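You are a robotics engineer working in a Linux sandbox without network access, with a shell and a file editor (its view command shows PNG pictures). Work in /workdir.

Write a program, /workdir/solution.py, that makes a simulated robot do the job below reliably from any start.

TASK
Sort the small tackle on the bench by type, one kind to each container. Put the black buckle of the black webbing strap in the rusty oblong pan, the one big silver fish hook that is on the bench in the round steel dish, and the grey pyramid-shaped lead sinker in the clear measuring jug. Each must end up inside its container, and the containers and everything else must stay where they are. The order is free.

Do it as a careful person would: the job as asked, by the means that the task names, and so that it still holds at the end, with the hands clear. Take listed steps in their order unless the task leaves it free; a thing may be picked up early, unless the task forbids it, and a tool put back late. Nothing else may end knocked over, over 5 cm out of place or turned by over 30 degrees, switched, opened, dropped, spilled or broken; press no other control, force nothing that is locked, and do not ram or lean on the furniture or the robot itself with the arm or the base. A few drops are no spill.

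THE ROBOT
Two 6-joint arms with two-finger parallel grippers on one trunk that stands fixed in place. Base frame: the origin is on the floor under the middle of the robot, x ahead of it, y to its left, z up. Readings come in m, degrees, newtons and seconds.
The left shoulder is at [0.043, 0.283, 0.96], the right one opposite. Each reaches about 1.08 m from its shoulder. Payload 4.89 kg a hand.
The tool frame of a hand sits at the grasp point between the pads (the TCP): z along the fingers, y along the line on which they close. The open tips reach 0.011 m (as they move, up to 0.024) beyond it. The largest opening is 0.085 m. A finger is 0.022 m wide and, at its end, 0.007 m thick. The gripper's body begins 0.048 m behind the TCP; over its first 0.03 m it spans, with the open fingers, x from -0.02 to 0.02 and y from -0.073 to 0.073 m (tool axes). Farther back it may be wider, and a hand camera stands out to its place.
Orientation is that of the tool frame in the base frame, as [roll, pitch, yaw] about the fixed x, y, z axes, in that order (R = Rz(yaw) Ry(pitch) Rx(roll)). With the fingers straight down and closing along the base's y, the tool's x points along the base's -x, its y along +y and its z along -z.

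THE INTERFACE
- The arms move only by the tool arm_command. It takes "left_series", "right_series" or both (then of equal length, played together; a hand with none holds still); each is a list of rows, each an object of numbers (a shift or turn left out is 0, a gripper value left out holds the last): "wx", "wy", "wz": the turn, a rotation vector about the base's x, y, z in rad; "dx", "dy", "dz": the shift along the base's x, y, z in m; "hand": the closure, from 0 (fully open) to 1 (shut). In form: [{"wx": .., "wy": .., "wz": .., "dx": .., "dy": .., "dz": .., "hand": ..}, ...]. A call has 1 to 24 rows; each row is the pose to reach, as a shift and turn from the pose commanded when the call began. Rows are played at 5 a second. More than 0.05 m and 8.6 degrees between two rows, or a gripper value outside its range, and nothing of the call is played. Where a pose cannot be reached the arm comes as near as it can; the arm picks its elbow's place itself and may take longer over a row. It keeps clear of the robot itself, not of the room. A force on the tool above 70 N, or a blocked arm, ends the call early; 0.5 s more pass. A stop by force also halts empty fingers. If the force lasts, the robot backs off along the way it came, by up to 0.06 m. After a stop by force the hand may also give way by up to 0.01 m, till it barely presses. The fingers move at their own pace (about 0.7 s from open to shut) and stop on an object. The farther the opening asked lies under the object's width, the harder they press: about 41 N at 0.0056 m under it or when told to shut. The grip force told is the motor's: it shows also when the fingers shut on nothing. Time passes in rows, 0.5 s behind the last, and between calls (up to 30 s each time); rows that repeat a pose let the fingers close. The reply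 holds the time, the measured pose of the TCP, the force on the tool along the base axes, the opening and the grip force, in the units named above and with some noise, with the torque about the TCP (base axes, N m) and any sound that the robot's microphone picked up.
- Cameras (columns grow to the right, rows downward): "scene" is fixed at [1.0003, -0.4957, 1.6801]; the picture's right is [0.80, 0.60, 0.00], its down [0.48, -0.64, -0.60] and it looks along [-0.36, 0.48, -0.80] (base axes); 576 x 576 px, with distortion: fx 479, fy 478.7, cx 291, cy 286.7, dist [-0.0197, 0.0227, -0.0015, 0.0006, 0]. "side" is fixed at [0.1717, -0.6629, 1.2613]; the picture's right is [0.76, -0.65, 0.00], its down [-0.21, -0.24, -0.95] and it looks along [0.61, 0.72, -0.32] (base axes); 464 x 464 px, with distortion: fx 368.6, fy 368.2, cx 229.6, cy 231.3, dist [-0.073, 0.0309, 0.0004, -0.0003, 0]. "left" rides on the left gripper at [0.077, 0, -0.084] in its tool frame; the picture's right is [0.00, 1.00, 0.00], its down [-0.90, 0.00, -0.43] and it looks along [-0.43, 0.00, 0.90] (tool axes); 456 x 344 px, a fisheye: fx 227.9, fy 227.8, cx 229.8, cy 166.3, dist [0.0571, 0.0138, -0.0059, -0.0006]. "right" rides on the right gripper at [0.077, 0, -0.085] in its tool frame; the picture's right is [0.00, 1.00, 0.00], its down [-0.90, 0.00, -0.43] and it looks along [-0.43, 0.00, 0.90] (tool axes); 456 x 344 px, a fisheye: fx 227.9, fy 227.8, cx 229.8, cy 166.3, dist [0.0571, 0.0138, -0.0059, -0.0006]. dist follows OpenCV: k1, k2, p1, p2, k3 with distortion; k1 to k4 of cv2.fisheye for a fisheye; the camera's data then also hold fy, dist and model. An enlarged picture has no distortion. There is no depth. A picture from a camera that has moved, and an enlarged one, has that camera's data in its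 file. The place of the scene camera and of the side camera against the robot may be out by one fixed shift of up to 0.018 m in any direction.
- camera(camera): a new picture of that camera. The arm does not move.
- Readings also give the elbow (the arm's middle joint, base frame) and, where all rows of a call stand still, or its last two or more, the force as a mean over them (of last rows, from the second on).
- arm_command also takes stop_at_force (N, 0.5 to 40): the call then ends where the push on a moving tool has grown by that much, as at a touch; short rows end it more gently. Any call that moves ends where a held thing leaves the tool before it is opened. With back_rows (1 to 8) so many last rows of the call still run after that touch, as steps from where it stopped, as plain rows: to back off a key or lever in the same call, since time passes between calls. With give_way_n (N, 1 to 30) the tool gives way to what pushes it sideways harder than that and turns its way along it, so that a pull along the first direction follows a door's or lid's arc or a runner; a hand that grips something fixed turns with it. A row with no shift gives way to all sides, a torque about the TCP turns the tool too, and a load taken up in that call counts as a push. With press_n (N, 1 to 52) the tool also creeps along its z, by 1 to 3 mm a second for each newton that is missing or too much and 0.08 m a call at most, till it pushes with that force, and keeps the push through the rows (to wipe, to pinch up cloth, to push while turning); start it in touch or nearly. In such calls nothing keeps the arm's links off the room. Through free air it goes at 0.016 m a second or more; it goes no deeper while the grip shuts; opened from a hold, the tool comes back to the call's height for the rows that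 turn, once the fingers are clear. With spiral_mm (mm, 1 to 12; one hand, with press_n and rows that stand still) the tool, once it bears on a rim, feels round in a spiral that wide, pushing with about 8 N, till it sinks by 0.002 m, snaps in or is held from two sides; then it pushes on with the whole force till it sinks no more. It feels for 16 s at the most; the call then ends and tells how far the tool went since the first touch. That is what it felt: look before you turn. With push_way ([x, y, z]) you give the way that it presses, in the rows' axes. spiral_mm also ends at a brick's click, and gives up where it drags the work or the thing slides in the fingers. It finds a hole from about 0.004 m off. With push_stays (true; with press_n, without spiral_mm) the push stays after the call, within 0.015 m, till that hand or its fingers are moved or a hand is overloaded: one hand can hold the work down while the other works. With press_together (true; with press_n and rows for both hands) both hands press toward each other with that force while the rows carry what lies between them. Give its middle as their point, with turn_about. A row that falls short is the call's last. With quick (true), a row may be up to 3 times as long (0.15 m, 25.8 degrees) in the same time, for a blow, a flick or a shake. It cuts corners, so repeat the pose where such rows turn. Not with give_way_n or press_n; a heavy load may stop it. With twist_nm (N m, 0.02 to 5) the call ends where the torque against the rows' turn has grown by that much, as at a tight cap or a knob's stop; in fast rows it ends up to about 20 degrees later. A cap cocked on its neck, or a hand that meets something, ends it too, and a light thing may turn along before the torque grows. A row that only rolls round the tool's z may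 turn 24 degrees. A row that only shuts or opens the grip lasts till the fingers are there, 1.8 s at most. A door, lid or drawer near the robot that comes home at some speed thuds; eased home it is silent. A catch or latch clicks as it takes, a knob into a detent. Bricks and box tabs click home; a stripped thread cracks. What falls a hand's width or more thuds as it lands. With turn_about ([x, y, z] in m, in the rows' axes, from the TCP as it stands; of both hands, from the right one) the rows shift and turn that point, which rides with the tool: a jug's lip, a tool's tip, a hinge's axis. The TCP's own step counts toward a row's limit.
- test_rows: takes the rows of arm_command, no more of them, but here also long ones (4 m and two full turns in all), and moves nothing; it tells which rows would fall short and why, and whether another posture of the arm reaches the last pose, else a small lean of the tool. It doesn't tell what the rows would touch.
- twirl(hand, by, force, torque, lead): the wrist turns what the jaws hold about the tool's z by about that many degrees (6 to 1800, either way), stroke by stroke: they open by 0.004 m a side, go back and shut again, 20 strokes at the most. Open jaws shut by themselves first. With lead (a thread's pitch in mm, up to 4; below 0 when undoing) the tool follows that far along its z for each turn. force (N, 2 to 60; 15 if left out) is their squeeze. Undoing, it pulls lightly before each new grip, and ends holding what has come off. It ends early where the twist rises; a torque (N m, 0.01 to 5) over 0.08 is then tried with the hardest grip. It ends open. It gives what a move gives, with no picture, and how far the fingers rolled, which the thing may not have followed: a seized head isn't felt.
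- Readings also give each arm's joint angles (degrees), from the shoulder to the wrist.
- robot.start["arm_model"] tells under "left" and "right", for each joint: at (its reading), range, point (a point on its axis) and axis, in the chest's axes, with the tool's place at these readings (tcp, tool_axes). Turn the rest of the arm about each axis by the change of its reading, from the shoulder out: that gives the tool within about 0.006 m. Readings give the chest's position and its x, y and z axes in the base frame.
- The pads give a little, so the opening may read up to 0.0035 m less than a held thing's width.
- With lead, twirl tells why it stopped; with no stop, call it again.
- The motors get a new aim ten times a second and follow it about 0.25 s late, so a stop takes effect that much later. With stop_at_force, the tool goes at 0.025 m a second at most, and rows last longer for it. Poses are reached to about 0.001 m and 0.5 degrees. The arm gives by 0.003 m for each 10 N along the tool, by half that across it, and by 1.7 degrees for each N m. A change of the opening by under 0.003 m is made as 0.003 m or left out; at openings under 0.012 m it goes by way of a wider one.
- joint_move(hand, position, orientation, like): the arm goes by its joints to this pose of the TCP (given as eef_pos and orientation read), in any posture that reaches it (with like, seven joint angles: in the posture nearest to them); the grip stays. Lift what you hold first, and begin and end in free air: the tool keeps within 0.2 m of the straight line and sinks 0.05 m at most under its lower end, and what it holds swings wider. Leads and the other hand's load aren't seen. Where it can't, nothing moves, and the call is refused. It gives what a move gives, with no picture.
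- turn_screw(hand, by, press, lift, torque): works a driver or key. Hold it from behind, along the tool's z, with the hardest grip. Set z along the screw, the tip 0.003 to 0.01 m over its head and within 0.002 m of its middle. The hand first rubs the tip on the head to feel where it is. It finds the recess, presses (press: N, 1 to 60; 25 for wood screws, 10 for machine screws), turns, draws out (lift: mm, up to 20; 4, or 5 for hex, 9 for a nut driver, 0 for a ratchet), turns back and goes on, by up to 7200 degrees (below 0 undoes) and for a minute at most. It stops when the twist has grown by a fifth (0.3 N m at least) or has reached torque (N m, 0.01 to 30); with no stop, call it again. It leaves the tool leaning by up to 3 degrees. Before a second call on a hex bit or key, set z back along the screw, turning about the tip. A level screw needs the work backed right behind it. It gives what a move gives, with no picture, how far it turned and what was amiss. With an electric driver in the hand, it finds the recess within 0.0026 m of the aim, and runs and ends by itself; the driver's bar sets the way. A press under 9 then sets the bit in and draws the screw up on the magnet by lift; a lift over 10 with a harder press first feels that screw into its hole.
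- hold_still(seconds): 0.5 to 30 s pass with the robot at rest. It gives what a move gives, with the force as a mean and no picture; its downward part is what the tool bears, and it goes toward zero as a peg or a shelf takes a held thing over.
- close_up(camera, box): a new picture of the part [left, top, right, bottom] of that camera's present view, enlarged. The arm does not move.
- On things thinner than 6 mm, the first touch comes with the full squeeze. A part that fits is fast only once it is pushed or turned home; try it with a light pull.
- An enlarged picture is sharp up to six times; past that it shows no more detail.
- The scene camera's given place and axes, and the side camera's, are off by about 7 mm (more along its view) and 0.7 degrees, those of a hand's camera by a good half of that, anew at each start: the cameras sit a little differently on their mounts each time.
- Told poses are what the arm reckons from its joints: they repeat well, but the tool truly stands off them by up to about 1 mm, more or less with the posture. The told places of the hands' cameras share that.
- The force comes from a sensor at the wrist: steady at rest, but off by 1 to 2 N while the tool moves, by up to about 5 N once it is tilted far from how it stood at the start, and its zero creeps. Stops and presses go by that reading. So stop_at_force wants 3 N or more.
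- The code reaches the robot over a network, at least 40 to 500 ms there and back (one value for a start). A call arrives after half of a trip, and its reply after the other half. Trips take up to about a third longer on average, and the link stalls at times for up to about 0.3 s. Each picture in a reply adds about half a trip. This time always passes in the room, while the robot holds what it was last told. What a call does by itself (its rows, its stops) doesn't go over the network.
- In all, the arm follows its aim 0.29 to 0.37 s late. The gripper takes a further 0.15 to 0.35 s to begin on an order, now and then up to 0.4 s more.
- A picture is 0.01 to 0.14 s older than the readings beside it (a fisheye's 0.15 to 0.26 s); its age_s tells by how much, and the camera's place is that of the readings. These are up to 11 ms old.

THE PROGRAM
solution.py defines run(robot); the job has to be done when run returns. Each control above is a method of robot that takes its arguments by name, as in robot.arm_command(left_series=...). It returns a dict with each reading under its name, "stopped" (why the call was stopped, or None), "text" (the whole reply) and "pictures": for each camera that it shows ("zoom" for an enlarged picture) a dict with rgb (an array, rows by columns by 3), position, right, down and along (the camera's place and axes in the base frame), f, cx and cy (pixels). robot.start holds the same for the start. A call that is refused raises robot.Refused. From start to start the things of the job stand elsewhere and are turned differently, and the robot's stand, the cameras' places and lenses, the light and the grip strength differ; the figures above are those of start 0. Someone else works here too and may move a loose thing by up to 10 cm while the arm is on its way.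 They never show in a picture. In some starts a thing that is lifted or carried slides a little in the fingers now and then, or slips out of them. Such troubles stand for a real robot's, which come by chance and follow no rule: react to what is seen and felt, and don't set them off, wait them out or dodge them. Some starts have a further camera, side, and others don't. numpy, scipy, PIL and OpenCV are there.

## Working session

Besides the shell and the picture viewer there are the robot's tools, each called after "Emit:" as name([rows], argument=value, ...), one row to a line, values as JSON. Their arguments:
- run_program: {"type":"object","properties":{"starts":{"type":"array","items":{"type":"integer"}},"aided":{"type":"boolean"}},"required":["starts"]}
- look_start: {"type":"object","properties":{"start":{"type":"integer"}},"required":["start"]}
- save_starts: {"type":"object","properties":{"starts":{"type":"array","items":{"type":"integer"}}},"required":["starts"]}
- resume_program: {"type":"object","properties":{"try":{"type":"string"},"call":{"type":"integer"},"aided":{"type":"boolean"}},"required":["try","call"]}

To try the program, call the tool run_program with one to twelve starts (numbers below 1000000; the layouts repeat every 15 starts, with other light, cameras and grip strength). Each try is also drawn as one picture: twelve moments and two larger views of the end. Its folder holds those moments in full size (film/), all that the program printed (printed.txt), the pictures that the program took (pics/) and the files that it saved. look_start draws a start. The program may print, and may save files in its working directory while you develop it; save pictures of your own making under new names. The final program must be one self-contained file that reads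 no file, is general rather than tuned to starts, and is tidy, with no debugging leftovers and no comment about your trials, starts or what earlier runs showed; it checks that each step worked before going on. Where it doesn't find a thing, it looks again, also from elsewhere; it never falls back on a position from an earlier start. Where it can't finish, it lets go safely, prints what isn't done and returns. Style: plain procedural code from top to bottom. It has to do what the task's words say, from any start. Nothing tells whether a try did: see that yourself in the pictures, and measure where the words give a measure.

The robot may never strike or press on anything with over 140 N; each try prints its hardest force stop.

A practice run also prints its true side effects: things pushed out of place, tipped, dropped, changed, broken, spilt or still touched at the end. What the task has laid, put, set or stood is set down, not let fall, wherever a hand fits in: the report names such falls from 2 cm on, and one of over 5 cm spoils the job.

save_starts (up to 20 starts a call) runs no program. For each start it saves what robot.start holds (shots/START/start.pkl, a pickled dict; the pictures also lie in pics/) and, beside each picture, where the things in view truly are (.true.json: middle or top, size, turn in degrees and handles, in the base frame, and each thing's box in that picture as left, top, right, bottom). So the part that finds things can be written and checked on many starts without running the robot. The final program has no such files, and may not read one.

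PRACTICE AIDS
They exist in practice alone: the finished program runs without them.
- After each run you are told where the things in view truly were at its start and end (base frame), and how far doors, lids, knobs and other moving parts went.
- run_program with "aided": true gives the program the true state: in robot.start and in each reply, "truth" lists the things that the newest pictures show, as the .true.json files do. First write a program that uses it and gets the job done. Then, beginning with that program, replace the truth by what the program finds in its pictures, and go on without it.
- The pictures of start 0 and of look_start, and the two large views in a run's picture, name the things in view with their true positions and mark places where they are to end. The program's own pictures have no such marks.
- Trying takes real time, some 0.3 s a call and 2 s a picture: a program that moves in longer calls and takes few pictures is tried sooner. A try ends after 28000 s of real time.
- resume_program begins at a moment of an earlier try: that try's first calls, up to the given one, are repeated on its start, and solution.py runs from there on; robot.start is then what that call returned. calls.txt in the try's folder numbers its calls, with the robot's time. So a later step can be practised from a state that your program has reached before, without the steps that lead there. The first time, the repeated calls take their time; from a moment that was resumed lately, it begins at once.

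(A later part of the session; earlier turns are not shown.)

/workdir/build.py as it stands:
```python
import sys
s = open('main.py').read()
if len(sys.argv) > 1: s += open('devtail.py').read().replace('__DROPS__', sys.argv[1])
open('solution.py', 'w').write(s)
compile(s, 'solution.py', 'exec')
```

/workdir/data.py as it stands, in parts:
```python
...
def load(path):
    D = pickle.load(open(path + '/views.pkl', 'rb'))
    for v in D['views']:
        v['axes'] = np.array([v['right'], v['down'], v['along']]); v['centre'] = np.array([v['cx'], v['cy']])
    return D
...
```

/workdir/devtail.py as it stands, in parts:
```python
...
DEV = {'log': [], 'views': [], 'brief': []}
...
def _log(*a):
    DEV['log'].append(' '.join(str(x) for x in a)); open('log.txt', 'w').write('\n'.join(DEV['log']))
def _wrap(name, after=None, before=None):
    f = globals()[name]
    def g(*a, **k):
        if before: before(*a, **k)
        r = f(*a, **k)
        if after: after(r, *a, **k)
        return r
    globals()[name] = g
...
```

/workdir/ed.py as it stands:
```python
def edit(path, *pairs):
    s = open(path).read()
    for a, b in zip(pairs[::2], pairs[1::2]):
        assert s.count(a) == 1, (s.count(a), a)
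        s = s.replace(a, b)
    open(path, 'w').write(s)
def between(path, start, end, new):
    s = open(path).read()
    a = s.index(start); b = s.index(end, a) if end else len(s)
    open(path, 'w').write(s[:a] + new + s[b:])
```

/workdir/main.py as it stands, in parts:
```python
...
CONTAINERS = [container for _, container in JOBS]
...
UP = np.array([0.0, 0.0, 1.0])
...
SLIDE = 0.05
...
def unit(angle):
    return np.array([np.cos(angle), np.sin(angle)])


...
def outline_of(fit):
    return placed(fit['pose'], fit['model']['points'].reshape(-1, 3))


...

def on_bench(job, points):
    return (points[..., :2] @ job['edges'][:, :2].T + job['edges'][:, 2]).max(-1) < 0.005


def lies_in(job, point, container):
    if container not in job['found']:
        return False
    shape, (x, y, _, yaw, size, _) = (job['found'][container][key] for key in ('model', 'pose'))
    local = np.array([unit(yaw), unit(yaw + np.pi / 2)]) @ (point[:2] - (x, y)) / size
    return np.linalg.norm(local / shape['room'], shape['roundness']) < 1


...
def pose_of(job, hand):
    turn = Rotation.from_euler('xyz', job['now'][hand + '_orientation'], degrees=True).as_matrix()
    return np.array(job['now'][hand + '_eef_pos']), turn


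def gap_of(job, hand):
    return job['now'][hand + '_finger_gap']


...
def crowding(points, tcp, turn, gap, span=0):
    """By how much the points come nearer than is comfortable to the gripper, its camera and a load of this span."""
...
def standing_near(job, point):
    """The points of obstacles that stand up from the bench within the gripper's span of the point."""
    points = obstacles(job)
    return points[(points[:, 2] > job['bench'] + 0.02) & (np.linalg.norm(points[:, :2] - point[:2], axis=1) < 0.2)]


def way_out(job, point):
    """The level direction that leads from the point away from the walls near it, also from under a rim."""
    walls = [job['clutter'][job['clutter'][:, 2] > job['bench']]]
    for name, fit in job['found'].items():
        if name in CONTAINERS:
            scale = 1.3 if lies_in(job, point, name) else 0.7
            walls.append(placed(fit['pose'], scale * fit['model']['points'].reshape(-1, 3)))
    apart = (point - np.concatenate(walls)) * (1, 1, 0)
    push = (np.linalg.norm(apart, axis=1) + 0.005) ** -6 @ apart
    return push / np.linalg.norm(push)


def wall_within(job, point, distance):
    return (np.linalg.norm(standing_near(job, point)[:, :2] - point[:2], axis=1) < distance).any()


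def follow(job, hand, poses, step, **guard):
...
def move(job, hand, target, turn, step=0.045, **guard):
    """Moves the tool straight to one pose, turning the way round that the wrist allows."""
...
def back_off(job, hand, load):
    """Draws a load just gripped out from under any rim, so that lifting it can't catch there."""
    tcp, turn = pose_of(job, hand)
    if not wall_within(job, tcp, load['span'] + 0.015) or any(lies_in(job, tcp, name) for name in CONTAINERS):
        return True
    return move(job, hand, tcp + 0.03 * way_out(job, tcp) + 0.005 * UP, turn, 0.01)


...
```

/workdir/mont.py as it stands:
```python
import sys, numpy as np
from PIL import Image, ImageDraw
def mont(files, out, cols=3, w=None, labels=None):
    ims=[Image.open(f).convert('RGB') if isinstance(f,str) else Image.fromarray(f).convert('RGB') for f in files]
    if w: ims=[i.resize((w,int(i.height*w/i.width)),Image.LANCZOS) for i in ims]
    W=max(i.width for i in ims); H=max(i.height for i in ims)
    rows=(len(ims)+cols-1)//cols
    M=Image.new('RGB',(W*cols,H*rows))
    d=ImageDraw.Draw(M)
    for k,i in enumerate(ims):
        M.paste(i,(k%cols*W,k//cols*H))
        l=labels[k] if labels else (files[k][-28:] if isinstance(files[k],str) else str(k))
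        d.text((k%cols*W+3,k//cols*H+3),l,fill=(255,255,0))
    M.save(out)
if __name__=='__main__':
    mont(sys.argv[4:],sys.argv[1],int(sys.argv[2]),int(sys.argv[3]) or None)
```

View /workdir/tmp/wo.png

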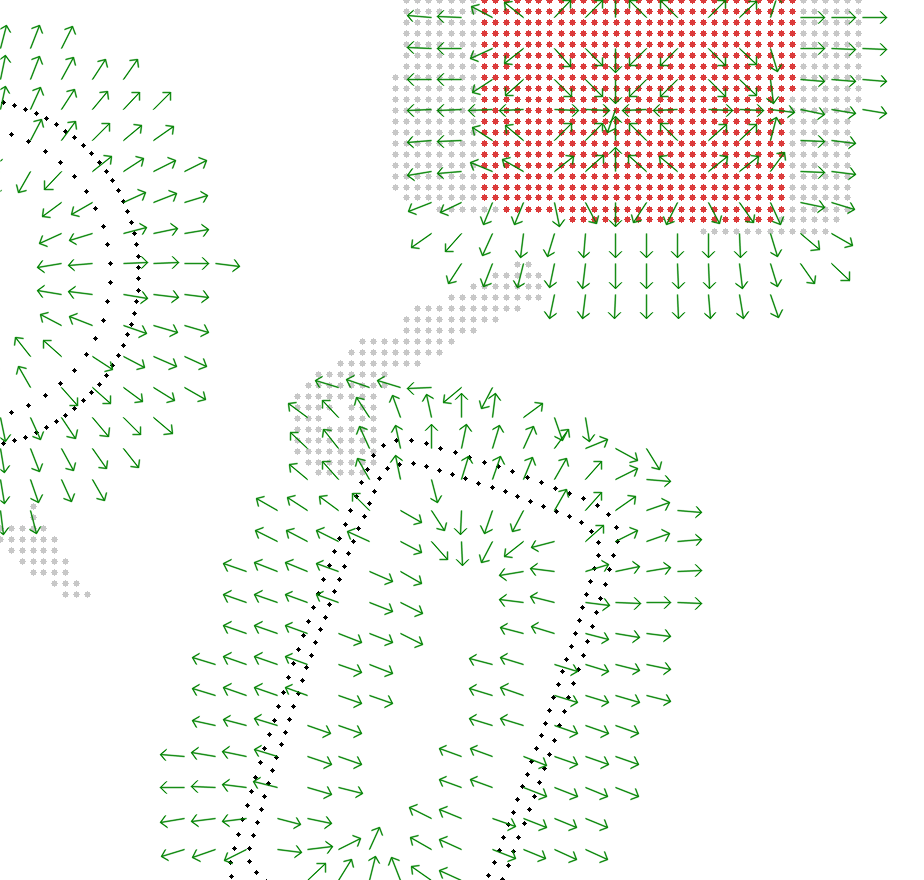

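```bash
cd /workdir && python - <<'EOF'
from ed import *
between('main.py', 'def way_out(', 'def wall_within(', '''def way_out(job, point):
    """The level direction that leads from the point into the open, also from under a rim, and stays on the bench."""
    ways = unit(np.radians(np.arange(0, 360, 5))).T
    steps = point[:2] + np.linspace(0.2 * SLIDE * ways, 0.8 * SLIDE * ways, 4)
    tall = job['clutter'][job['clutter'][:, 2] > job['bench'], :2]
    distances = [cKDTree(tall).query(steps)[0], -beyond(job['edges'], steps)]
    for name in filter(job['found'].get, CONTAINERS):
        outside = beyond(ConvexHull(outline_of(job['found'][name])[:, :2]).equations, steps)
        if lies_in(job, point, name):
            distances = [-outside]
            break
        distances.append(outside)
    return np.r_[ways[np.exp(-np.array(distances) / 0.015).sum((0, 1)).argmin()], 0]


''')
edit('main.py', '''def on_bench(job, points):
    return (points[..., :2] @ job['edges'][:, :2].T + job['edges'][:, 2]).max(-1) < 0.005
''', '''def beyond(edges, points):
    """How far the points lie outside the convex shape with these edges."""
    return (points[..., :2] @ edges[:, :2].T + edges[:, 2]).max(-1)


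def on_bench(job, points):
    return beyond(job['edges'], points) < 0.005
''')
EOF
python t_wo.py 027_start7507 "(0.52,-0.2,0.92,0.22)"; python -c "
from scipy.spatial import cKDTree; import numpy as np
print(cKDTree(np.zeros((0,2))).query(np.zeros((2,3,2)))[0])"
```

```text
[ 0.866 -0.5    0.   ]
[[inf inf inf]
 [inf inf inf]]
```

View /workdir/tmp/wo.png

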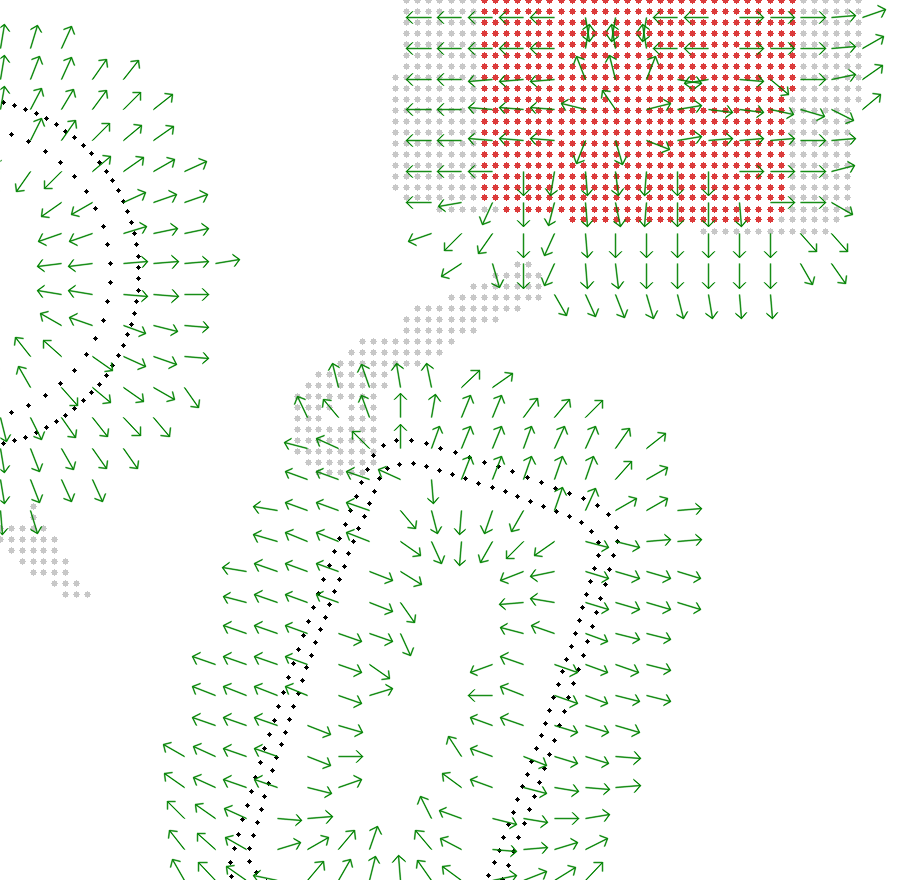

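```bash
cd /workdir && python - <<'EOF'
from ed import *
between('main.py', 'def way_out(', 'def wall_within(', '''def way_out(job, point):
    """The level direction that leads from the point into the open, also from under a rim, and stays on the bench."""
    ways = unit(np.radians(np.arange(0, 360, 5))).T
    steps = point[:2] + np.linspace(0.01 * ways, 0.04 * ways, 4)
    outside = {name: beyond(ConvexHull(outline_of(fit)[:, :2]).equations, steps)
               for name, fit in job['found'].items() if name in CONTAINERS}
    inside = [-distance for name, distance in outside.items() if lies_in(job, point, name)]
    tall = job['clutter'][job['clutter'][:, 2] > job['bench'], :2]
    distances = inside or [*outside.values(), cKDTree(tall).query(steps)[0], -beyond(job['edges'], steps)]
    return np.r_[ways[np.exp(-np.array(distances) / 0.015).sum((0, 1)).argmin()], 0]


''')
edit('main.py', '''    if not wall_within(job, tcp, load['span'] + 0.015) or any(lies_in(job, tcp, name) for name in CONTAINERS):
        return True
    return move(job, hand, tcp + 0.03 * way_out(job, tcp) + 0.005 * UP, turn, 0.01)
''', '''    if not wall_within(job, tcp, load['span'] + 0.02) or any(lies_in(job, tcp, name) for name in CONTAINERS):
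        return True
    near, gap = standing_near(job, tcp), gap_of(job, hand)
    targets = tcp + np.outer((0.04, 0.03, 0.02), way_out(job, tcp)) + 0.005 * UP
    return move(job, hand, min(targets, key=lambda target: crowding(near, target, turn, gap)), turn, 0.01)
''')
EOF
python t_wo.py 027_start7507 "(0.52,-0.2,0.92,0.22)"; cat >> devtail.py <<'EOF'
_wrap('back_off', lambda r, job, hand, load: (_log('BACK', np.round(pose_of(job, hand)[0] - DEV['b'], 3)), np.linalg.norm(pose_of(job, hand)[0] - DEV['b']) > 0.005 and DEV['brief'].append('back')), lambda job, hand, load: DEV.update(b=pose_of(job, hand)[0]))
EOF
python build.py "{'only':['buckle']}"
```

```text
[ 0.866 -0.5    0.   ]
```

Emit:
resume_program(try="027_start7507", call=111, aided=true)

```text
start 7507: the program ran to its end; ended at 470 s after 93 calls; force stops 0; side effects: none; picture: runs/031_start7507/film.png
truly, at the start (base frame, m): strap buckle middle [0.772, 0.022, 0.812], turned 118.0 degrees; rusty loaf pan middle [0.597, 0.031, 0.836], turned -20.0 degrees; big fishing hook middle [0.58, 0.482, 0.809], turned -43.0 degrees; steel parts dish middle [0.798, 0.238, 0.827], turned 3.0 degrees; small lead pyramid sinker middle [0.663, 0.198, 0.817], turned -47.0 degrees; measuring jug middle [0.856, -0.299, 0.879], turned 5.0 degrees
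truly, at the end (base frame, m): strap buckle middle [0.559, 0.036, 0.824], turned -105.0 degrees; rusty loaf pan middle [0.598, 0.03, 0.836], turned -20.0 degrees; big fishing hook middle [0.732, 0.306, 0.822], turned -44.0 degrees; steel parts dish middle [0.732, 0.309, 0.827], turned 3.0 degrees; small lead pyramid sinker middle [0.84, -0.305, 0.821], turned 13.0 degrees; measuring jug middle [0.857, -0.297, 0.879], turned 5.0 degrees
truly, parts that move: drive head switch turns from 0 (shut) to 48 (open) degrees: -0 at the start, -0 to -0 on the way, -0 at the end; speed dial turns from 0 (shut) to 240 (open) degrees: 0 at the start, 0 to 0 on the way, 0 at the end; tool drawer slides from 0 (shut) to 320 (open) mm: 0 at the start, 0 to 0 on the way, 0 at the end; counter zero key slides from 0 (shut) to 2 (open) mm: -0 at the start, -0 to -0 on the way, -0 at the end; take-up switch turns from 0 (shut) to 48 (open) degrees: -0 at the start, -0 to -0 on the way, -0 at the end; power switch turns from 0 (shut) to 48 (open) degrees: -0 at the start, -0 to -0 on the way, -0 at the end; degreaser bottle trigger turns from 0 (shut) to 20 (open) degrees: -0 at the start, -0 to -0 on the way, -0 at the end; tackle drawer slides from 0 (shut) to 320 (open) mm: 0 at the start, 0 to 0 on the way, 0 at the end
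The buckle lies in the pan.
no-h no-b back no-b*4 cpu 88
```

```bash
cd /workdir && grep -v picture runs/031_start7507/log.txt | sed -n '/^FIRST/,$p' | cut -c1-170 | grep -v "move.* stop=None off=[0-9]\.[0-9] $" | head -50
```

```text
FIRST_SURVEY [] True
bench 0.8067510013149438 {'left': (np.float32(0.561955), np.float32(0.8059719)), 'right': (np.float32(0.594707), np.float32(0.7936731))}
FIND pan [14] [ 0.46 -0.11  0.74  0.17] [0.5958 0.0287 0.     2.7983 1.0229 0.9815] m0.66 [0.67 0.65 0.71 0.74] [-0.72 -0.24]
FIND buckle [15, 16, 17, 18, 19, 20, 21, 22] [ 0.36 -0.5   1.04  0.64] [ 0.7207 -0.0049  0.06    5.665   1.      1.    ] m0.34 [0.3  0.37 0.48 0.54 0.57 0.37] [-1.36 -0.5
FIND buckle [23] [ 0.67 -0.05  0.77  0.05] [0.7305 0.0063 0.     2.489  1.     1.    ] m0.59 [0.61 0.7  0.6  0.65 0.58 0.58] [-1.   -0.52]
FIND buckle [24] [ 0.69 -0.03  0.77  0.05] [0.7305 0.0059 0.     2.4866 1.     1.    ] m0.52 [0.63 0.72 0.64 0.63 0.49 0.59] [-0.94 -0.54]
GRASP [0.736 0.004 0.827] [180.   0. 162.] 0.025
   grip left t=398.5 p=[ 0.7987 -0.0431  0.2011] o=[178.4, 5.5, 142.3] F=[0.1, -0.2, 0.1] gap=0.0547 gf=0.2 stop=None
   move left t=408.3 p=[0.7364 0.0039 0.0363] o=[-180.0, 0.0, 162.6] F=[-0.4, -0.9, 0.7] gap=0.0547 gf=0.0 stop=None off=0.3 {'stop_at_force': 4}
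   move left t=411.1 p=[0.7362 0.0039 0.0222] o=[-180.0, 0.0, 162.6] F=[-0.2, -0.2, 2.3] gap=0.0547 gf=0.3 stop=stopped in row 10 (left hand): the force on the tool chang
littered True
   grip left t=415.1 p=[0.7362 0.0038 0.0262] o=[179.8, 0.2, 162.6] F=[0.4, 0.4, 2.5] gap=0.0228 gf=55.1 stop=None
   grip left t=416.7 p=[0.7362 0.0039 0.0261] o=[179.6, 0.2, 162.6] F=[0.1, 0.5, 3.0] gap=0.0224 gf=15.9 stop=None
PICK ['left', 'buckle'] ok
BACK [ 0.026 -0.015  0.004]
   way [0.06  0.1   0.1   0.1   0.1   0.1   0.1   0.1   0.096 0.096 0.07 ]
   move left t=427.6 p=[0.5604 0.0476 0.0305] o=[-179.8, 0.2, -110.2] F=[-0.4, 0.0, 2.0] gap=0.0224 gf=15.2 stop=stopped in row 14 (left hand): the force on the tool chan
LOWER ['left'] True
PLACE ['left', 'buckle', 'pan'] True
   grip left t=429.1 p=[0.5603 0.0476 0.0305] o=[-179.8, 0.2, -110.2] F=[-0.2, 0.2, 0.6] gap=0.032 gf=0.2 stop=None
FIND pan [25] [ 0.46 -0.11  0.74  0.17] [0.5971 0.0284 0.     2.7992 1.0231 0.9803] m0.67 [0.67 0.66 0.71 0.75] [-0.69 -0.24]
FIND buckle [26] [ 0.51 -0.01  0.61  0.09] False
FIND buckle [27] [ 0.42 -0.1   0.7   0.18] False
FIND buckle [28] [ 0.42 -0.1   0.7   0.18] [0.5589 0.032  0.     4.6898 1.     1.    ] m0.30 [0.5  0.48 0.27 0.43 0.35 0.32] [-1.38 -0.53]
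PUT_AWAY ['buckle', 'pan'] The buckle lies in the pan.
FIND pan [29] [ 0.46 -0.11  0.74  0.17] [0.5972 0.0285 0.     2.7982 1.0228 0.9792] m0.66 [0.67 0.66 0.71 0.75] [-0.73 -0.24]
FIND buckle [30] [ 0.51 -0.02  0.61  0.08] False
FIND buckle [31] [ 0.42 -0.11  0.7   0.17] False
FIND buckle [32] [ 0.42 -0.11  0.7   0.17] [0.5582 0.0322 0.     4.6908 1.     1.    ] m0.32 [0.44 0.49 0.3  0.39 0.35 0.32] [-1.37 -0.53]
PUT_AWAY ['buckle', 'pan'] The buckle lies in the pan.
```

View /workdir/runs/031_start7507/film.png

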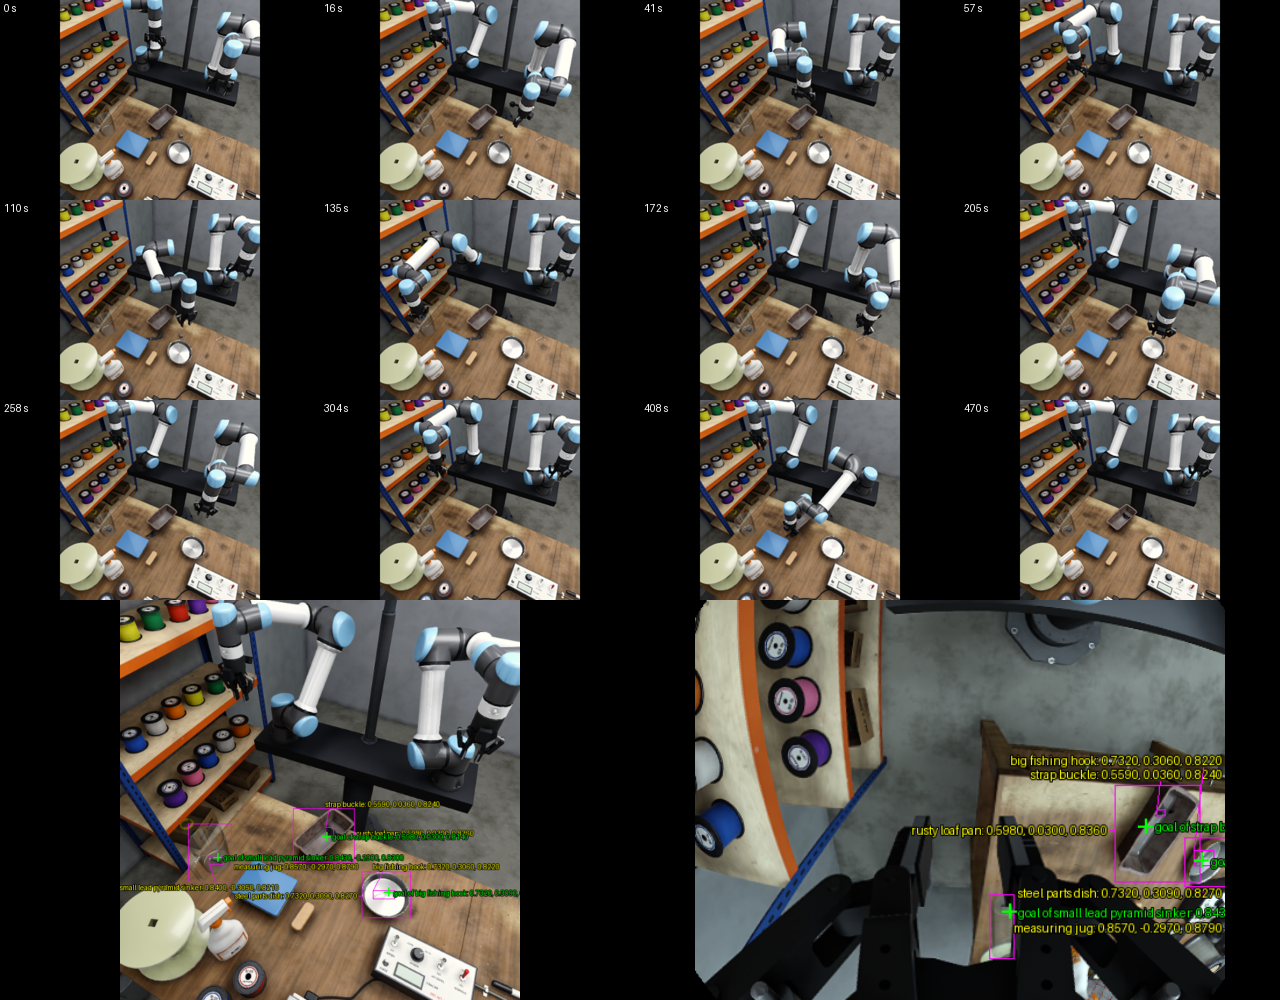

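```bash
cd /workdir && python build.py "{'sinker':[(5,25)],'hook':[(8,30)],'buckle':[(3,25)]}"
```

```text
(no output)
```

Emit:
run_program(starts=[22,37,1,4,10,13,18,29], aided=true)

```text
start 22: the program ran to its end; ended at 978 s after 407 calls; force stops 0; side effects: none; picture: runs/032_start22/film.png
truly, at the start (base frame, m): strap buckle middle [0.772, 0.022, 0.812], turned 118.0 degrees; rusty loaf pan middle [0.597, 0.031, 0.836], turned -20.0 degrees; big fishing hook middle [0.58, 0.482, 0.809], turned -43.0 degrees; steel parts dish middle [0.798, 0.238, 0.827], turned 3.0 degrees; small lead pyramid sinker middle [0.663, 0.198, 0.817], turned -47.0 degrees; measuring jug middle [0.856, -0.299, 0.879], turned 5.0 degrees
truly, at the end (base frame, m): strap buckle middle [0.556, 0.047, 0.814], turned 23.0 degrees; rusty loaf pan middle [0.597, 0.031, 0.836], turned -20.0 degrees; big fishing hook middle [0.762, 0.288, 0.828], turned -92.0 degrees; steel parts dish middle [0.798, 0.238, 0.827], turned 3.0 degrees; small lead pyramid sinker middle [0.856, -0.285, 0.836], turned 84.0 degrees; measuring jug middle [0.857, -0.297, 0.879], turned 4.0 degrees
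truly, parts that move: drive head switch turns from 0 (shut) to 48 (open) degrees: -0 at the start, -0 to -0 on the way, -0 at the end; speed dial turns from 0 (shut) to 240 (open) degrees: 0 at the start, 0 to 0 on the way, 0 at the end; tool drawer slides from 0 (shut) to 320 (open) mm: 0 at the start, 0 to 0 on the way, 0 at the end; counter zero key slides from 0 (shut) to 2 (open) mm: -0 at the start, -0 to -0 on the way, -0 at the end; take-up switch turns from 0 (shut) to 48 (open) degrees: -0 at the start, -0 to -0 on the way, -0 at the end; power switch turns from 0 (shut) to 48 (open) degrees: -0 at the start, -0 to -0 on the way, -0 at the end; kitchen scale tare button slides from 0 (shut) to 2 (open) mm: -0 at the start, -0 to -0 on the way, -0 at the end; degreaser bottle trigger turns from 0 (shut) to 20 (open) degrees: -0 at the start, -0 to -0 on the way, -0 at the end
The sinker lies in the jug.
Not done: the hook is not found.
The buckle lies in the pan.
SLIP back DROP-s SLIP DROP-h no-h*12 DROP-b no-b*5 lump*2 miss no-b*5 lump*2 back no-b*5 lump*2 no-h*12 cpu 240

start 37: the program ran to its end; ended at 678 s after 274 calls; force stops 0; side effects: none; picture: runs/032_start37/film.png
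truly, at the start (base frame, m): strap buckle middle [0.772, 0.022, 0.812], turned 118.0 degrees; rusty loaf pan middle [0.597, 0.031, 0.836], turned -20.0 degrees; big fishing hook middle [0.58, 0.482, 0.809], turned -43.0 degrees; steel parts dish middle [0.798, 0.238, 0.827], turned 3.0 degrees; small lead pyramid sinker middle [0.663, 0.198, 0.817], turned -47.0 degrees; measuring jug middle [0.856, -0.299, 0.879], turned 5.0 degrees
truly, at the end (base frame, m): strap buckle middle [0.559, 0.04, 0.815], turned 98.0 degrees; rusty loaf pan middle [0.597, 0.031, 0.836], turned -20.0 degrees; big fishing hook middle [0.739, 0.289, 0.822], turned 16.0 degrees; steel parts dish middle [0.738, 0.291, 0.827], turned 3.0 degrees; small lead pyramid sinker middle [0.828, -0.286, 0.819], turned 134.0 degrees; measuring jug middle [0.857, -0.293, 0.879], turned 3.0 degrees
truly, parts that move: drive head switch turns from 0 (shut) to 48 (open) degrees: -0 at the start, -0 to -0 on the way, -0 at the end; speed dial turns from 0 (shut) to 240 (open) degrees: 0 at the start, 0 to 0 on the way, 0 at the end; tool drawer slides from 0 (shut) to 320 (open) mm: 0 at the start, 0 to 0 on the way, 0 at the end; counter zero key slides from 0 (shut) to 2 (open) mm: -0 at the start, -0 to -0 on the way, -0 at the end; take-up switch turns from 0 (shut) to 48 (open) degrees: -0 at the start, -0 to -0 on the way, -0 at the end; power switch turns from 0 (shut) to 48 (open) degrees: -0 at the start, -0 to -0 on the way, -0 at the end; kitchen scale tare button slides from 0 (shut) to 2 (open) mm: -0 at the start, -0 to -0 on the way, -0 at the end; degreaser bottle trigger turns from 0 (shut) to 20 (open) degrees: -0 at the start, -0 to -0 on the way, -0 at the end
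The sinker lies in the jug.
The hook lies in the dish.
The buckle left the hand in the pan, but is not made out there.
back DROP-s DROP-h slide miss back DROP-b no-b*5 lump*2 back no-b*10 cpu 90

start 1: the program ran to its end; ended at 733 s after 354 calls; force stops 0; side effects: none; picture: runs/032_start1/film.png
truly, at the start (base frame, m): strap buckle middle [0.718, 0.26, 0.805], turned 66.0 degrees; rusty loaf pan middle [0.668, -0.157, 0.829], turned 132.0 degrees; big fishing hook middle [0.709, 0.481, 0.802], turned -166.0 degrees; steel parts dish middle [0.915, 0.358, 0.821], turned -88.0 degrees; small lead pyramid sinker middle [0.661, 0.047, 0.81], turned 118.0 degrees; measuring jug middle [0.892, -0.168, 0.873], turned 113.0 degrees
truly, at the end (base frame, m): strap buckle middle [0.696, -0.187, 0.807], turned 96.0 degrees; rusty loaf pan middle [0.668, -0.157, 0.829], turned 132.0 degrees; big fishing hook middle [0.913, 0.352, 0.816], turned -176.0 degrees; steel parts dish middle [0.915, 0.358, 0.821], turned -88.0 degrees; small lead pyramid sinker middle [0.79, -0.203, 0.823], turned 58.0 degrees; measuring jug middle [0.892, -0.168, 0.873], turned 113.0 degrees
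truly, parts that move: drive head switch turns from 0 (shut) to 48 (open) degrees: -0 at the start, -0 to -0 on the way, -0 at the end; speed dial turns from 0 (shut) to 240 (open) degrees: 0 at the start, 0 to 0 on the way, 0 at the end; counter zero key slides from 0 (shut) to 2 (open) mm: -0 at the start, -0 to -0 on the way, -0 at the end; tool drawer slides from 0 (shut) to 320 (open) mm: 0 at the start, 0 to 0 on the way, 0 at the end; take-up switch turns from 0 (shut) to 48 (open) degrees: -0 at the start, -0 to -0 on the way, -0 at the end; power switch turns from 0 (shut) to 48 (open) degrees: -0 at the start, -0 to -0 on the way, -0 at the end; kitchen scale tare button slides from 0 (shut) to 2 (open) mm: -0 at the start, -0 to -0 on the way, -0 at the end; degreaser bottle trigger turns from 0 (shut) to 20 (open) degrees: -0 at the start, -0 to -0 on the way, -0 at the end
Not done: the sinker is not found.
The hook lies in the dish.
The buckle left the hand in the pan, but is not made out there.
DROP-s no-s*12 back DROP-h miss slide miss*2 back DROP-b no-b*5 no-s*12 no-b*5 cpu 157

start 4: the program ran to its end; ended at 731 s after 325 calls; force stops 0; side effects: none; picture: runs/032_start4/film.png
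truly, at the start (base frame, m): strap buckle middle [0.625, -0.022, 0.802], turned -152.0 degrees; rusty loaf pan middle [0.564, -0.219, 0.825], turned -78.0 degrees; big fishing hook middle [0.702, 0.422, 0.799], turned 149.0 degrees; steel parts dish middle [0.933, 0.179, 0.819], turned 107.0 degrees; small lead pyramid sinker middle [0.522, 0.069, 0.807], turned 34.0 degrees; measuring jug middle [0.754, -0.364, 0.87], turned 160.0 degrees
truly, at the end (base frame, m): strap buckle middle [0.648, -0.192, 0.81], turned -113.0 degrees; rusty loaf pan middle [0.564, -0.219, 0.825], turned -78.0 degrees; big fishing hook middle [0.931, 0.178, 0.814], turned 95.0 degrees; steel parts dish middle [0.933, 0.179, 0.819], turned 107.0 degrees; small lead pyramid sinker middle [0.757, -0.367, 0.809], turned -42.0 degrees; measuring jug middle [0.754, -0.365, 0.87], turned 160.0 degrees
truly, parts that move: drive head switch turns from 0 (shut) to 48 (open) degrees: -0 at the start, -0 to -0 on the way, -0 at the end; speed dial turns from 0 (shut) to 240 (open) degrees: 0 at the start, 0 to 0 on the way, 0 at the end; take-up switch turns from 0 (shut) to 48 (open) degrees: -0 at the start, -0 to -0 on the way, -0 at the end; tool drawer slides from 0 (shut) to 320 (open) mm: 0 at the start, 0 to 0 on the way, 0 at the end; counter zero key slides from 0 (shut) to 2 (open) mm: -0 at the start, -0 to -0 on the way, -0 at the end; power switch turns from 0 (shut) to 48 (open) degrees: -0 at the start, -0 to -0 on the way, -0 at the end; degreaser bottle trigger turns from 0 (shut) to 20 (open) degrees: -0 at the start, -0 to -0 on the way, -0 at the end; tackle drawer slides from 0 (shut) to 320 (open) mm: 0 at the start, 0 to 0 on the way, 0 at the end
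The sinker lies in the jug.
The hook lies in the dish.
Not done: the buckle is not found.
DROP-s miss back DROP-h back DROP-b no-b*24 cpu 167

start 10: the program ran to its end; ended at 699 s after 306 calls; force stops 0; side effects: none; picture: runs/032_start10/film.png
truly, at the start (base frame, m): strap buckle middle [0.532, 0.065, 0.799], turned 155.0 degrees; rusty loaf pan middle [0.578, -0.258, 0.823], turned -62.0 degrees; big fishing hook middle [0.6, 0.351, 0.796], turned -103.0 degrees; steel parts dish middle [0.781, 0.248, 0.815], turned 164.0 degrees; small lead pyramid sinker middle [0.542, 0.321, 0.803], turned 172.0 degrees; measuring jug middle [0.808, -0.317, 0.866], turned -20.0 degrees
truly, at the end (base frame, m): strap buckle middle [0.612, -0.262, 0.801], turned -46.0 degrees; rusty loaf pan middle [0.579, -0.258, 0.823], turned -62.0 degrees; big fishing hook middle [0.78, 0.249, 0.81], turned -100.0 degrees; steel parts dish middle [0.781, 0.248, 0.815], turned 164.0 degrees; small lead pyramid sinker middle [0.808, -0.347, 0.821], turned -123.0 degrees; measuring jug middle [0.81, -0.324, 0.866], turned -18.0 degrees
truly, parts that move: drive head switch turns from 0 (shut) to 48 (open) degrees: -0 at the start, -0 to -0 on the way, -0 at the end; speed dial turns from 0 (shut) to 240 (open) degrees: 0 at the start, 0 to 0 on the way, 0 at the end; counter zero key slides from 0 (shut) to 2 (open) mm: -0 at the start, -0 to -0 on the way, -0 at the end; take-up switch turns from 0 (shut) to 48 (open) degrees: -0 at the start, -0 to -0 on the way, -0 at the end; tool drawer slides from 0 (shut) to 320 (open) mm: 0 at the start, 0 to 0 on the way, 0 at the end; power switch turns from 0 (shut) to 48 (open) degrees: -0 at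 the start, -0 to -0 on the way, -0 at the end; kitchen scale tare button slides from 0 (shut) to 2 (open) mm: -0 at the start, -0 to -0 on the way, -0 at the end; degreaser bottle trigger turns from 0 (shut) to 20 (open) degrees: -0 at the start, -0 to -0 on the way, -0 at the end
The sinker left the hand in the jug, but is not made out there.
The hook lies in the dish.
The buckle left the hand in the pan, but is not made out there.
DROP-s no-s*5 DROP-h back DROP-b miss no-b*5 lump*2 no-b*5 lump*2 no-b*5 no-s*5 no-b*5 cpu 111

start 13: the program ran to its end; ended at 739 s after 357 calls; force stops 0; side effects: jug was pushed out of place; picture: runs/032_start13/film.png
truly, at the start (base frame, m): strap buckle middle [0.6, 0.089, 0.808], turned -25.0 degrees; rusty loaf pan middle [0.623, -0.188, 0.831], turned 57.0 degrees; big fishing hook middle [0.457, 0.27, 0.805], turned 104.0 degrees; steel parts dish middle [0.714, 0.313, 0.825], turned 26.0 degrees; small lead pyramid sinker middle [0.477, 0.122, 0.812], turned -86.0 degrees; measuring jug middle [0.857, -0.271, 0.875], turned -178.0 degrees; black webbing strap middle [0.633, 0.083, 0.806], its own corners [[0.555, 0.119, 0.803], [0.548, 0.103, 0.803], [0.612, 0.074, 0.804], [0.621, 0.059, 0.804]], 88% lying open
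truly, at the end (base frame, m): strap buckle middle [0.598, -0.222, 0.811], turned -49.0 degrees; rusty loaf pan middle [0.623, -0.188, 0.831], turned 57.0 degrees; big fishing hook middle [0.714, 0.315, 0.82], turned 10.0 degrees; steel parts dish middle [0.714, 0.313, 0.825], turned 26.0 degrees; small lead pyramid sinker middle [0.869, -0.22, 0.813], turned 26.0 degrees; measuring jug middle [0.839, -0.224, 0.875], turned -148.0 degrees
truly, parts that move: drive head switch turns from 0 (shut) to 48 (open) degrees: -0 at the start, -0 to -0 on the way, -0 at the end; speed dial turns from 0 (shut) to 240 (open) degrees: 0 at the start, 0 to 0 on the way, 0 at the end; counter zero key slides from 0 (shut) to 2 (open) mm: -0 at the start, -0 to -0 on the way, -0 at the end; take-up switch turns from 0 (shut) to 48 (open) degrees: -0 at the start, -0 to -0 on the way, -0 at the end; tool drawer slides from 0 (shut) to 320 (open) mm: 0 at the start, 0 to 0 on the way, 0 at the end; power switch turns from 0 (shut) to 48 (open) degrees: -0 at the start, -0 to -0 on the way, -0 at the end; degreaser bottle trigger turns from 0 (shut) to 20 (open) degrees: -0 at the start, -0 to -0 on the way, -0 at the end; kitchen scale tare button slides from 0 (shut) to 2 (open) mm: -0 at the start, -0 to -0 on the way, -0 at the end
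The sinker lies in the jug.
The hook lies in the dish.
The buckle lies in the pan.
DROP-s no-s SLIP no-s miss*6 DROP-h no-h SLIP no-h back DROP-b back SLIP cpu 82

start 18: the program ran to its end; ended at 638 s after 290 calls; force stops 0; side effects: none; picture: runs/032_start18/film.png
truly, at the start (base frame, m): strap buckle middle [0.686, 0.28, 0.798], turned 83.0 degrees; rusty loaf pan middle [0.57, -0.01, 0.821], turned -174.0 degrees; big fishing hook middle [0.507, 0.113, 0.795], turned -133.0 degrees; steel parts dish middle [0.801, 0.307, 0.813], turned -178.0 degrees; small lead pyramid sinker middle [0.643, 0.393, 0.804], turned 132.0 degrees; measuring jug middle [0.864, -0.192, 0.866], turned -160.0 degrees
truly, at the end (base frame, m): strap buckle middle [0.611, -0.012, 0.806], turned 133.0 degrees; rusty loaf pan middle [0.571, -0.01, 0.821], turned -175.0 degrees; big fishing hook middle [0.802, 0.306, 0.808], turned -138.0 degrees; steel parts dish middle [0.801, 0.307, 0.813], turned -178.0 degrees; small lead pyramid sinker middle [0.9, -0.166, 0.823], turned 137.0 degrees; measuring jug middle [0.866, -0.191, 0.866], turned -160.0 degrees
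truly, parts that move: drive head switch turns from 0 (shut) to 48 (open) degrees: -0 at the start, -0 to -0 on the way, -0 at the end; speed dial turns from 0 (shut) to 240 (open) degrees: 0 at the start, 0 to 0 on the way, 0 at the end; counter zero key slides from 0 (shut) to 2 (open) mm: -0 at the start, -0 to -0 on the way, -0 at the end; take-up switch turns from 0 (shut) to 48 (open) degrees: -0 at the start, -0 to -0 on the way, -0 at the end; tool drawer slides from 0 (shut) to 320 (open) mm: 0 at the start, 0 to 0 on the way, 0 at the end; power switch turns from 0 (shut) to 48 (open) degrees: -0 at the start, -0 to -0 on the way, -0 at the end; kitchen scale tare button slides from 0 (shut) to 2 (open) mm: -0 at the start, -0 to -0 on the way, -0 at the end; degreaser bottle trigger turns from 0 (shut) to 20 (open) degrees: -0 at the start, -0 to -0 on the way, -0 at the end
The sinker lies in the jug.
The hook lies in the dish.
The buckle lies in the pan.
DROP-s no-s miss no-s miss no-s back*2 DROP-h miss slide miss back DROP-b slide miss cpu 71

start 29: the program ran to its end; ended at 638 s after 278 calls; force stops 0; side effects: none; picture: runs/032_start29/film.png
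truly, at the start (base frame, m): strap buckle middle [0.507, 0.098, 0.8], turned -150.0 degrees; rusty loaf pan middle [0.562, -0.182, 0.822], turned 114.0 degrees; big fishing hook middle [0.703, 0.223, 0.797], turned 14.0 degrees; steel parts dish middle [0.864, 0.32, 0.816], turned 4.0 degrees; small lead pyramid sinker middle [0.461, 0.198, 0.804], turned -22.0 degrees; measuring jug middle [0.806, -0.226, 0.867], turned 179.0 degrees; black webbing strap middle [0.483, 0.075, 0.798], its own corners [[0.558, 0.117, 0.795], [0.549, 0.133, 0.795], [0.489, 0.097, 0.796], [0.471, 0.099, 0.796]], 88% lying open; drive head switch middle [0.761, 0.475, 0.885], turned to -0.0 degrees (shut 0.0, open 48.0)
truly, at the end (base frame, m): strap buckle middle [0.589, -0.214, 0.802], turned 25.0 degrees; rusty loaf pan middle [0.562, -0.182, 0.822], turned 114.0 degrees; big fishing hook middle [0.869, 0.33, 0.811], turned 55.0 degrees; steel parts dish middle [0.864, 0.32, 0.816], turned 4.0 degrees; small lead pyramid sinker middle [0.818, -0.214, 0.808], turned 134.0 degrees; measuring jug middle [0.806, -0.224, 0.867], turned 179.0 degrees
truly, parts that move: drive head switch turns from 0 (shut) to 48 (open) degrees: -0 at the start, -0 to -0 on the way, -0 at the end; counter zero key slides from 0 (shut) to 2 (open) mm: -0 at the start, -0 to -0 on the way, -0 at the end; speed dial turns from 0 (shut) to 240 (open) degrees: 0 at the start, 0 to 0 on the way, 0 at the end; take-up switch turns from 0 (shut) to 48 (open) degrees: -0 at the start, -0 to -0 on the way, -0 at the end; tool drawer slides from 0 (shut) to 320 (open) mm: 0 at the start, 0 to 0 on the way, 0 at the end; degreaser bottle trigger turns from 0 (shut) to 20 (open) degrees: -0 at the start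, -0 to -0 on the way, -0 at the end; power switch turns from 0 (shut) to 48 (open) degrees: -0 at the start, -0 to -0 on the way, -0 at the end; kitchen scale tare button slides from 0 (shut) to 2 (open) mm: -0 at the start, -0 to -0 on the way, -0 at the end
The sinker lies in the jug.
The hook lies in the dish.
The buckle left the hand in the pan, but is not made out there.
DROP-s back DROP-h SLIP no-h*2 DROP-b no-b*5 lump*2 no-b*5 lump*2 no-b*10 cpu 103
```

```bash
cd /workdir && python build.py && cat dv.py | head -60; for s in 22:hook 1:sinker 4:buckle; do r=runs/032_start${s%:*}; echo == $s; grep -A400 "DROPPED ${s#*:}" $r/log.txt | grep "FIND ${s#*:}" | head -7 | cut -c1-120; done
```

```text
import pickle, sys, numpy as np, cv2
from main import *
from mont import mont
np.set_printoptions(suppress=True, linewidth=220, precision=3)
def load(run):
    D = pickle.load(open(f'runs/{run}/views.pkl', 'rb')); return D['views'], D['job']
def draw(v, fits=()):
    im = v['rgb'].copy()
    for f in fits:
        if f:
            for p in project(v, placed(f['pose'], f['model']['points'][:, ::3])).reshape(-1, 2): cv2.circle(im, (int(round(p[0])), int(round(p[1]))), 1, (0, 255, 0), -1)
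    return im
def allfits(job, views, name, area, rise=0, count=5):
    R = [refine(views, s, q, s['free'] + [2]*(len(views) > 1 and 'grip' in s)) for s in MODELS[name] for q in candidates(views, s, area, job['bench']+rise, count)]
    return sorted(R, key=lambda r: -r['parts'].mean())
def desc(r): return f"{r['pose']} m{merit(r):.2f} parts{r['parts']} seen{r['seen']} t{r['tones']}"
if __name__ == '__main__':
    ims, lab = [], []
    for a in sys.argv[3:]:
        if '_' in a: V, job = load(a); run = a
        else: ims.append(V[int(a)]['rgb']); lab.append(run + ' ' + a)
    mont(ims, 'tmp/a.png', int(sys.argv[1]), int(sys.argv[2]), lab)
== 22:hook
FIND hook [30] [0.71 0.25 0.81 0.35] False
FIND hook [31] [0.62 0.16 0.9  0.44] False
FIND hook [32] [0.62 0.16 0.9  0.44] False
FIND hook [33] [0.62 0.16 0.9  0.44] False
FIND hook [34] [0.62 0.16 0.9  0.44] False
FIND hook [35, 36, 37, 38, 39, 40, 41, 42] [ 0.36 -0.5   1.04  0.64] False
FIND hook [44] [0.71 0.25 0.81 0.35] False
== 1:sinker
FIND sinker [18] [ 0.8  -0.19  0.9  -0.09] False
FIND sinker [19] [ 0.71 -0.28  0.99 -0.  ] False
FIND sinker [20] [ 0.71 -0.28  0.99 -0.  ] False
FIND sinker [21] [ 0.71 -0.28  0.99 -0.  ] False
FIND sinker [22] [ 0.71 -0.28  0.99 -0.  ] False
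FIND sinker [23, 24, 25, 26, 27, 28, 29, 30] [ 0.36 -0.5   1.04  0.64] False
FIND sinker [32] [ 0.8  -0.19  0.9  -0.09] False
== 4:buckle
FIND buckle [41] [ 0.57 -0.22  0.67 -0.12] False
FIND buckle [42] [ 0.48 -0.31  0.76 -0.03] False
FIND buckle [43] [ 0.48 -0.31  0.76 -0.03] False
FIND buckle [44] [ 0.48 -0.31  0.76 -0.03] False
FIND buckle [45] [ 0.48 -0.31  0.76 -0.03] False
FIND buckle [46, 47, 48, 49, 50, 51, 52, 53] [ 0.36 -0.5   1.04  0.64] False
FIND buckle [55] [ 0.57 -0.22  0.67 -0.12] False
```

```bash
cd /workdir && python dv.py 4 340 032_start22 30 31 32 34 032_start1 18 19 21 22 032_start4 41 42 43 45
```

```text
(no output)
```

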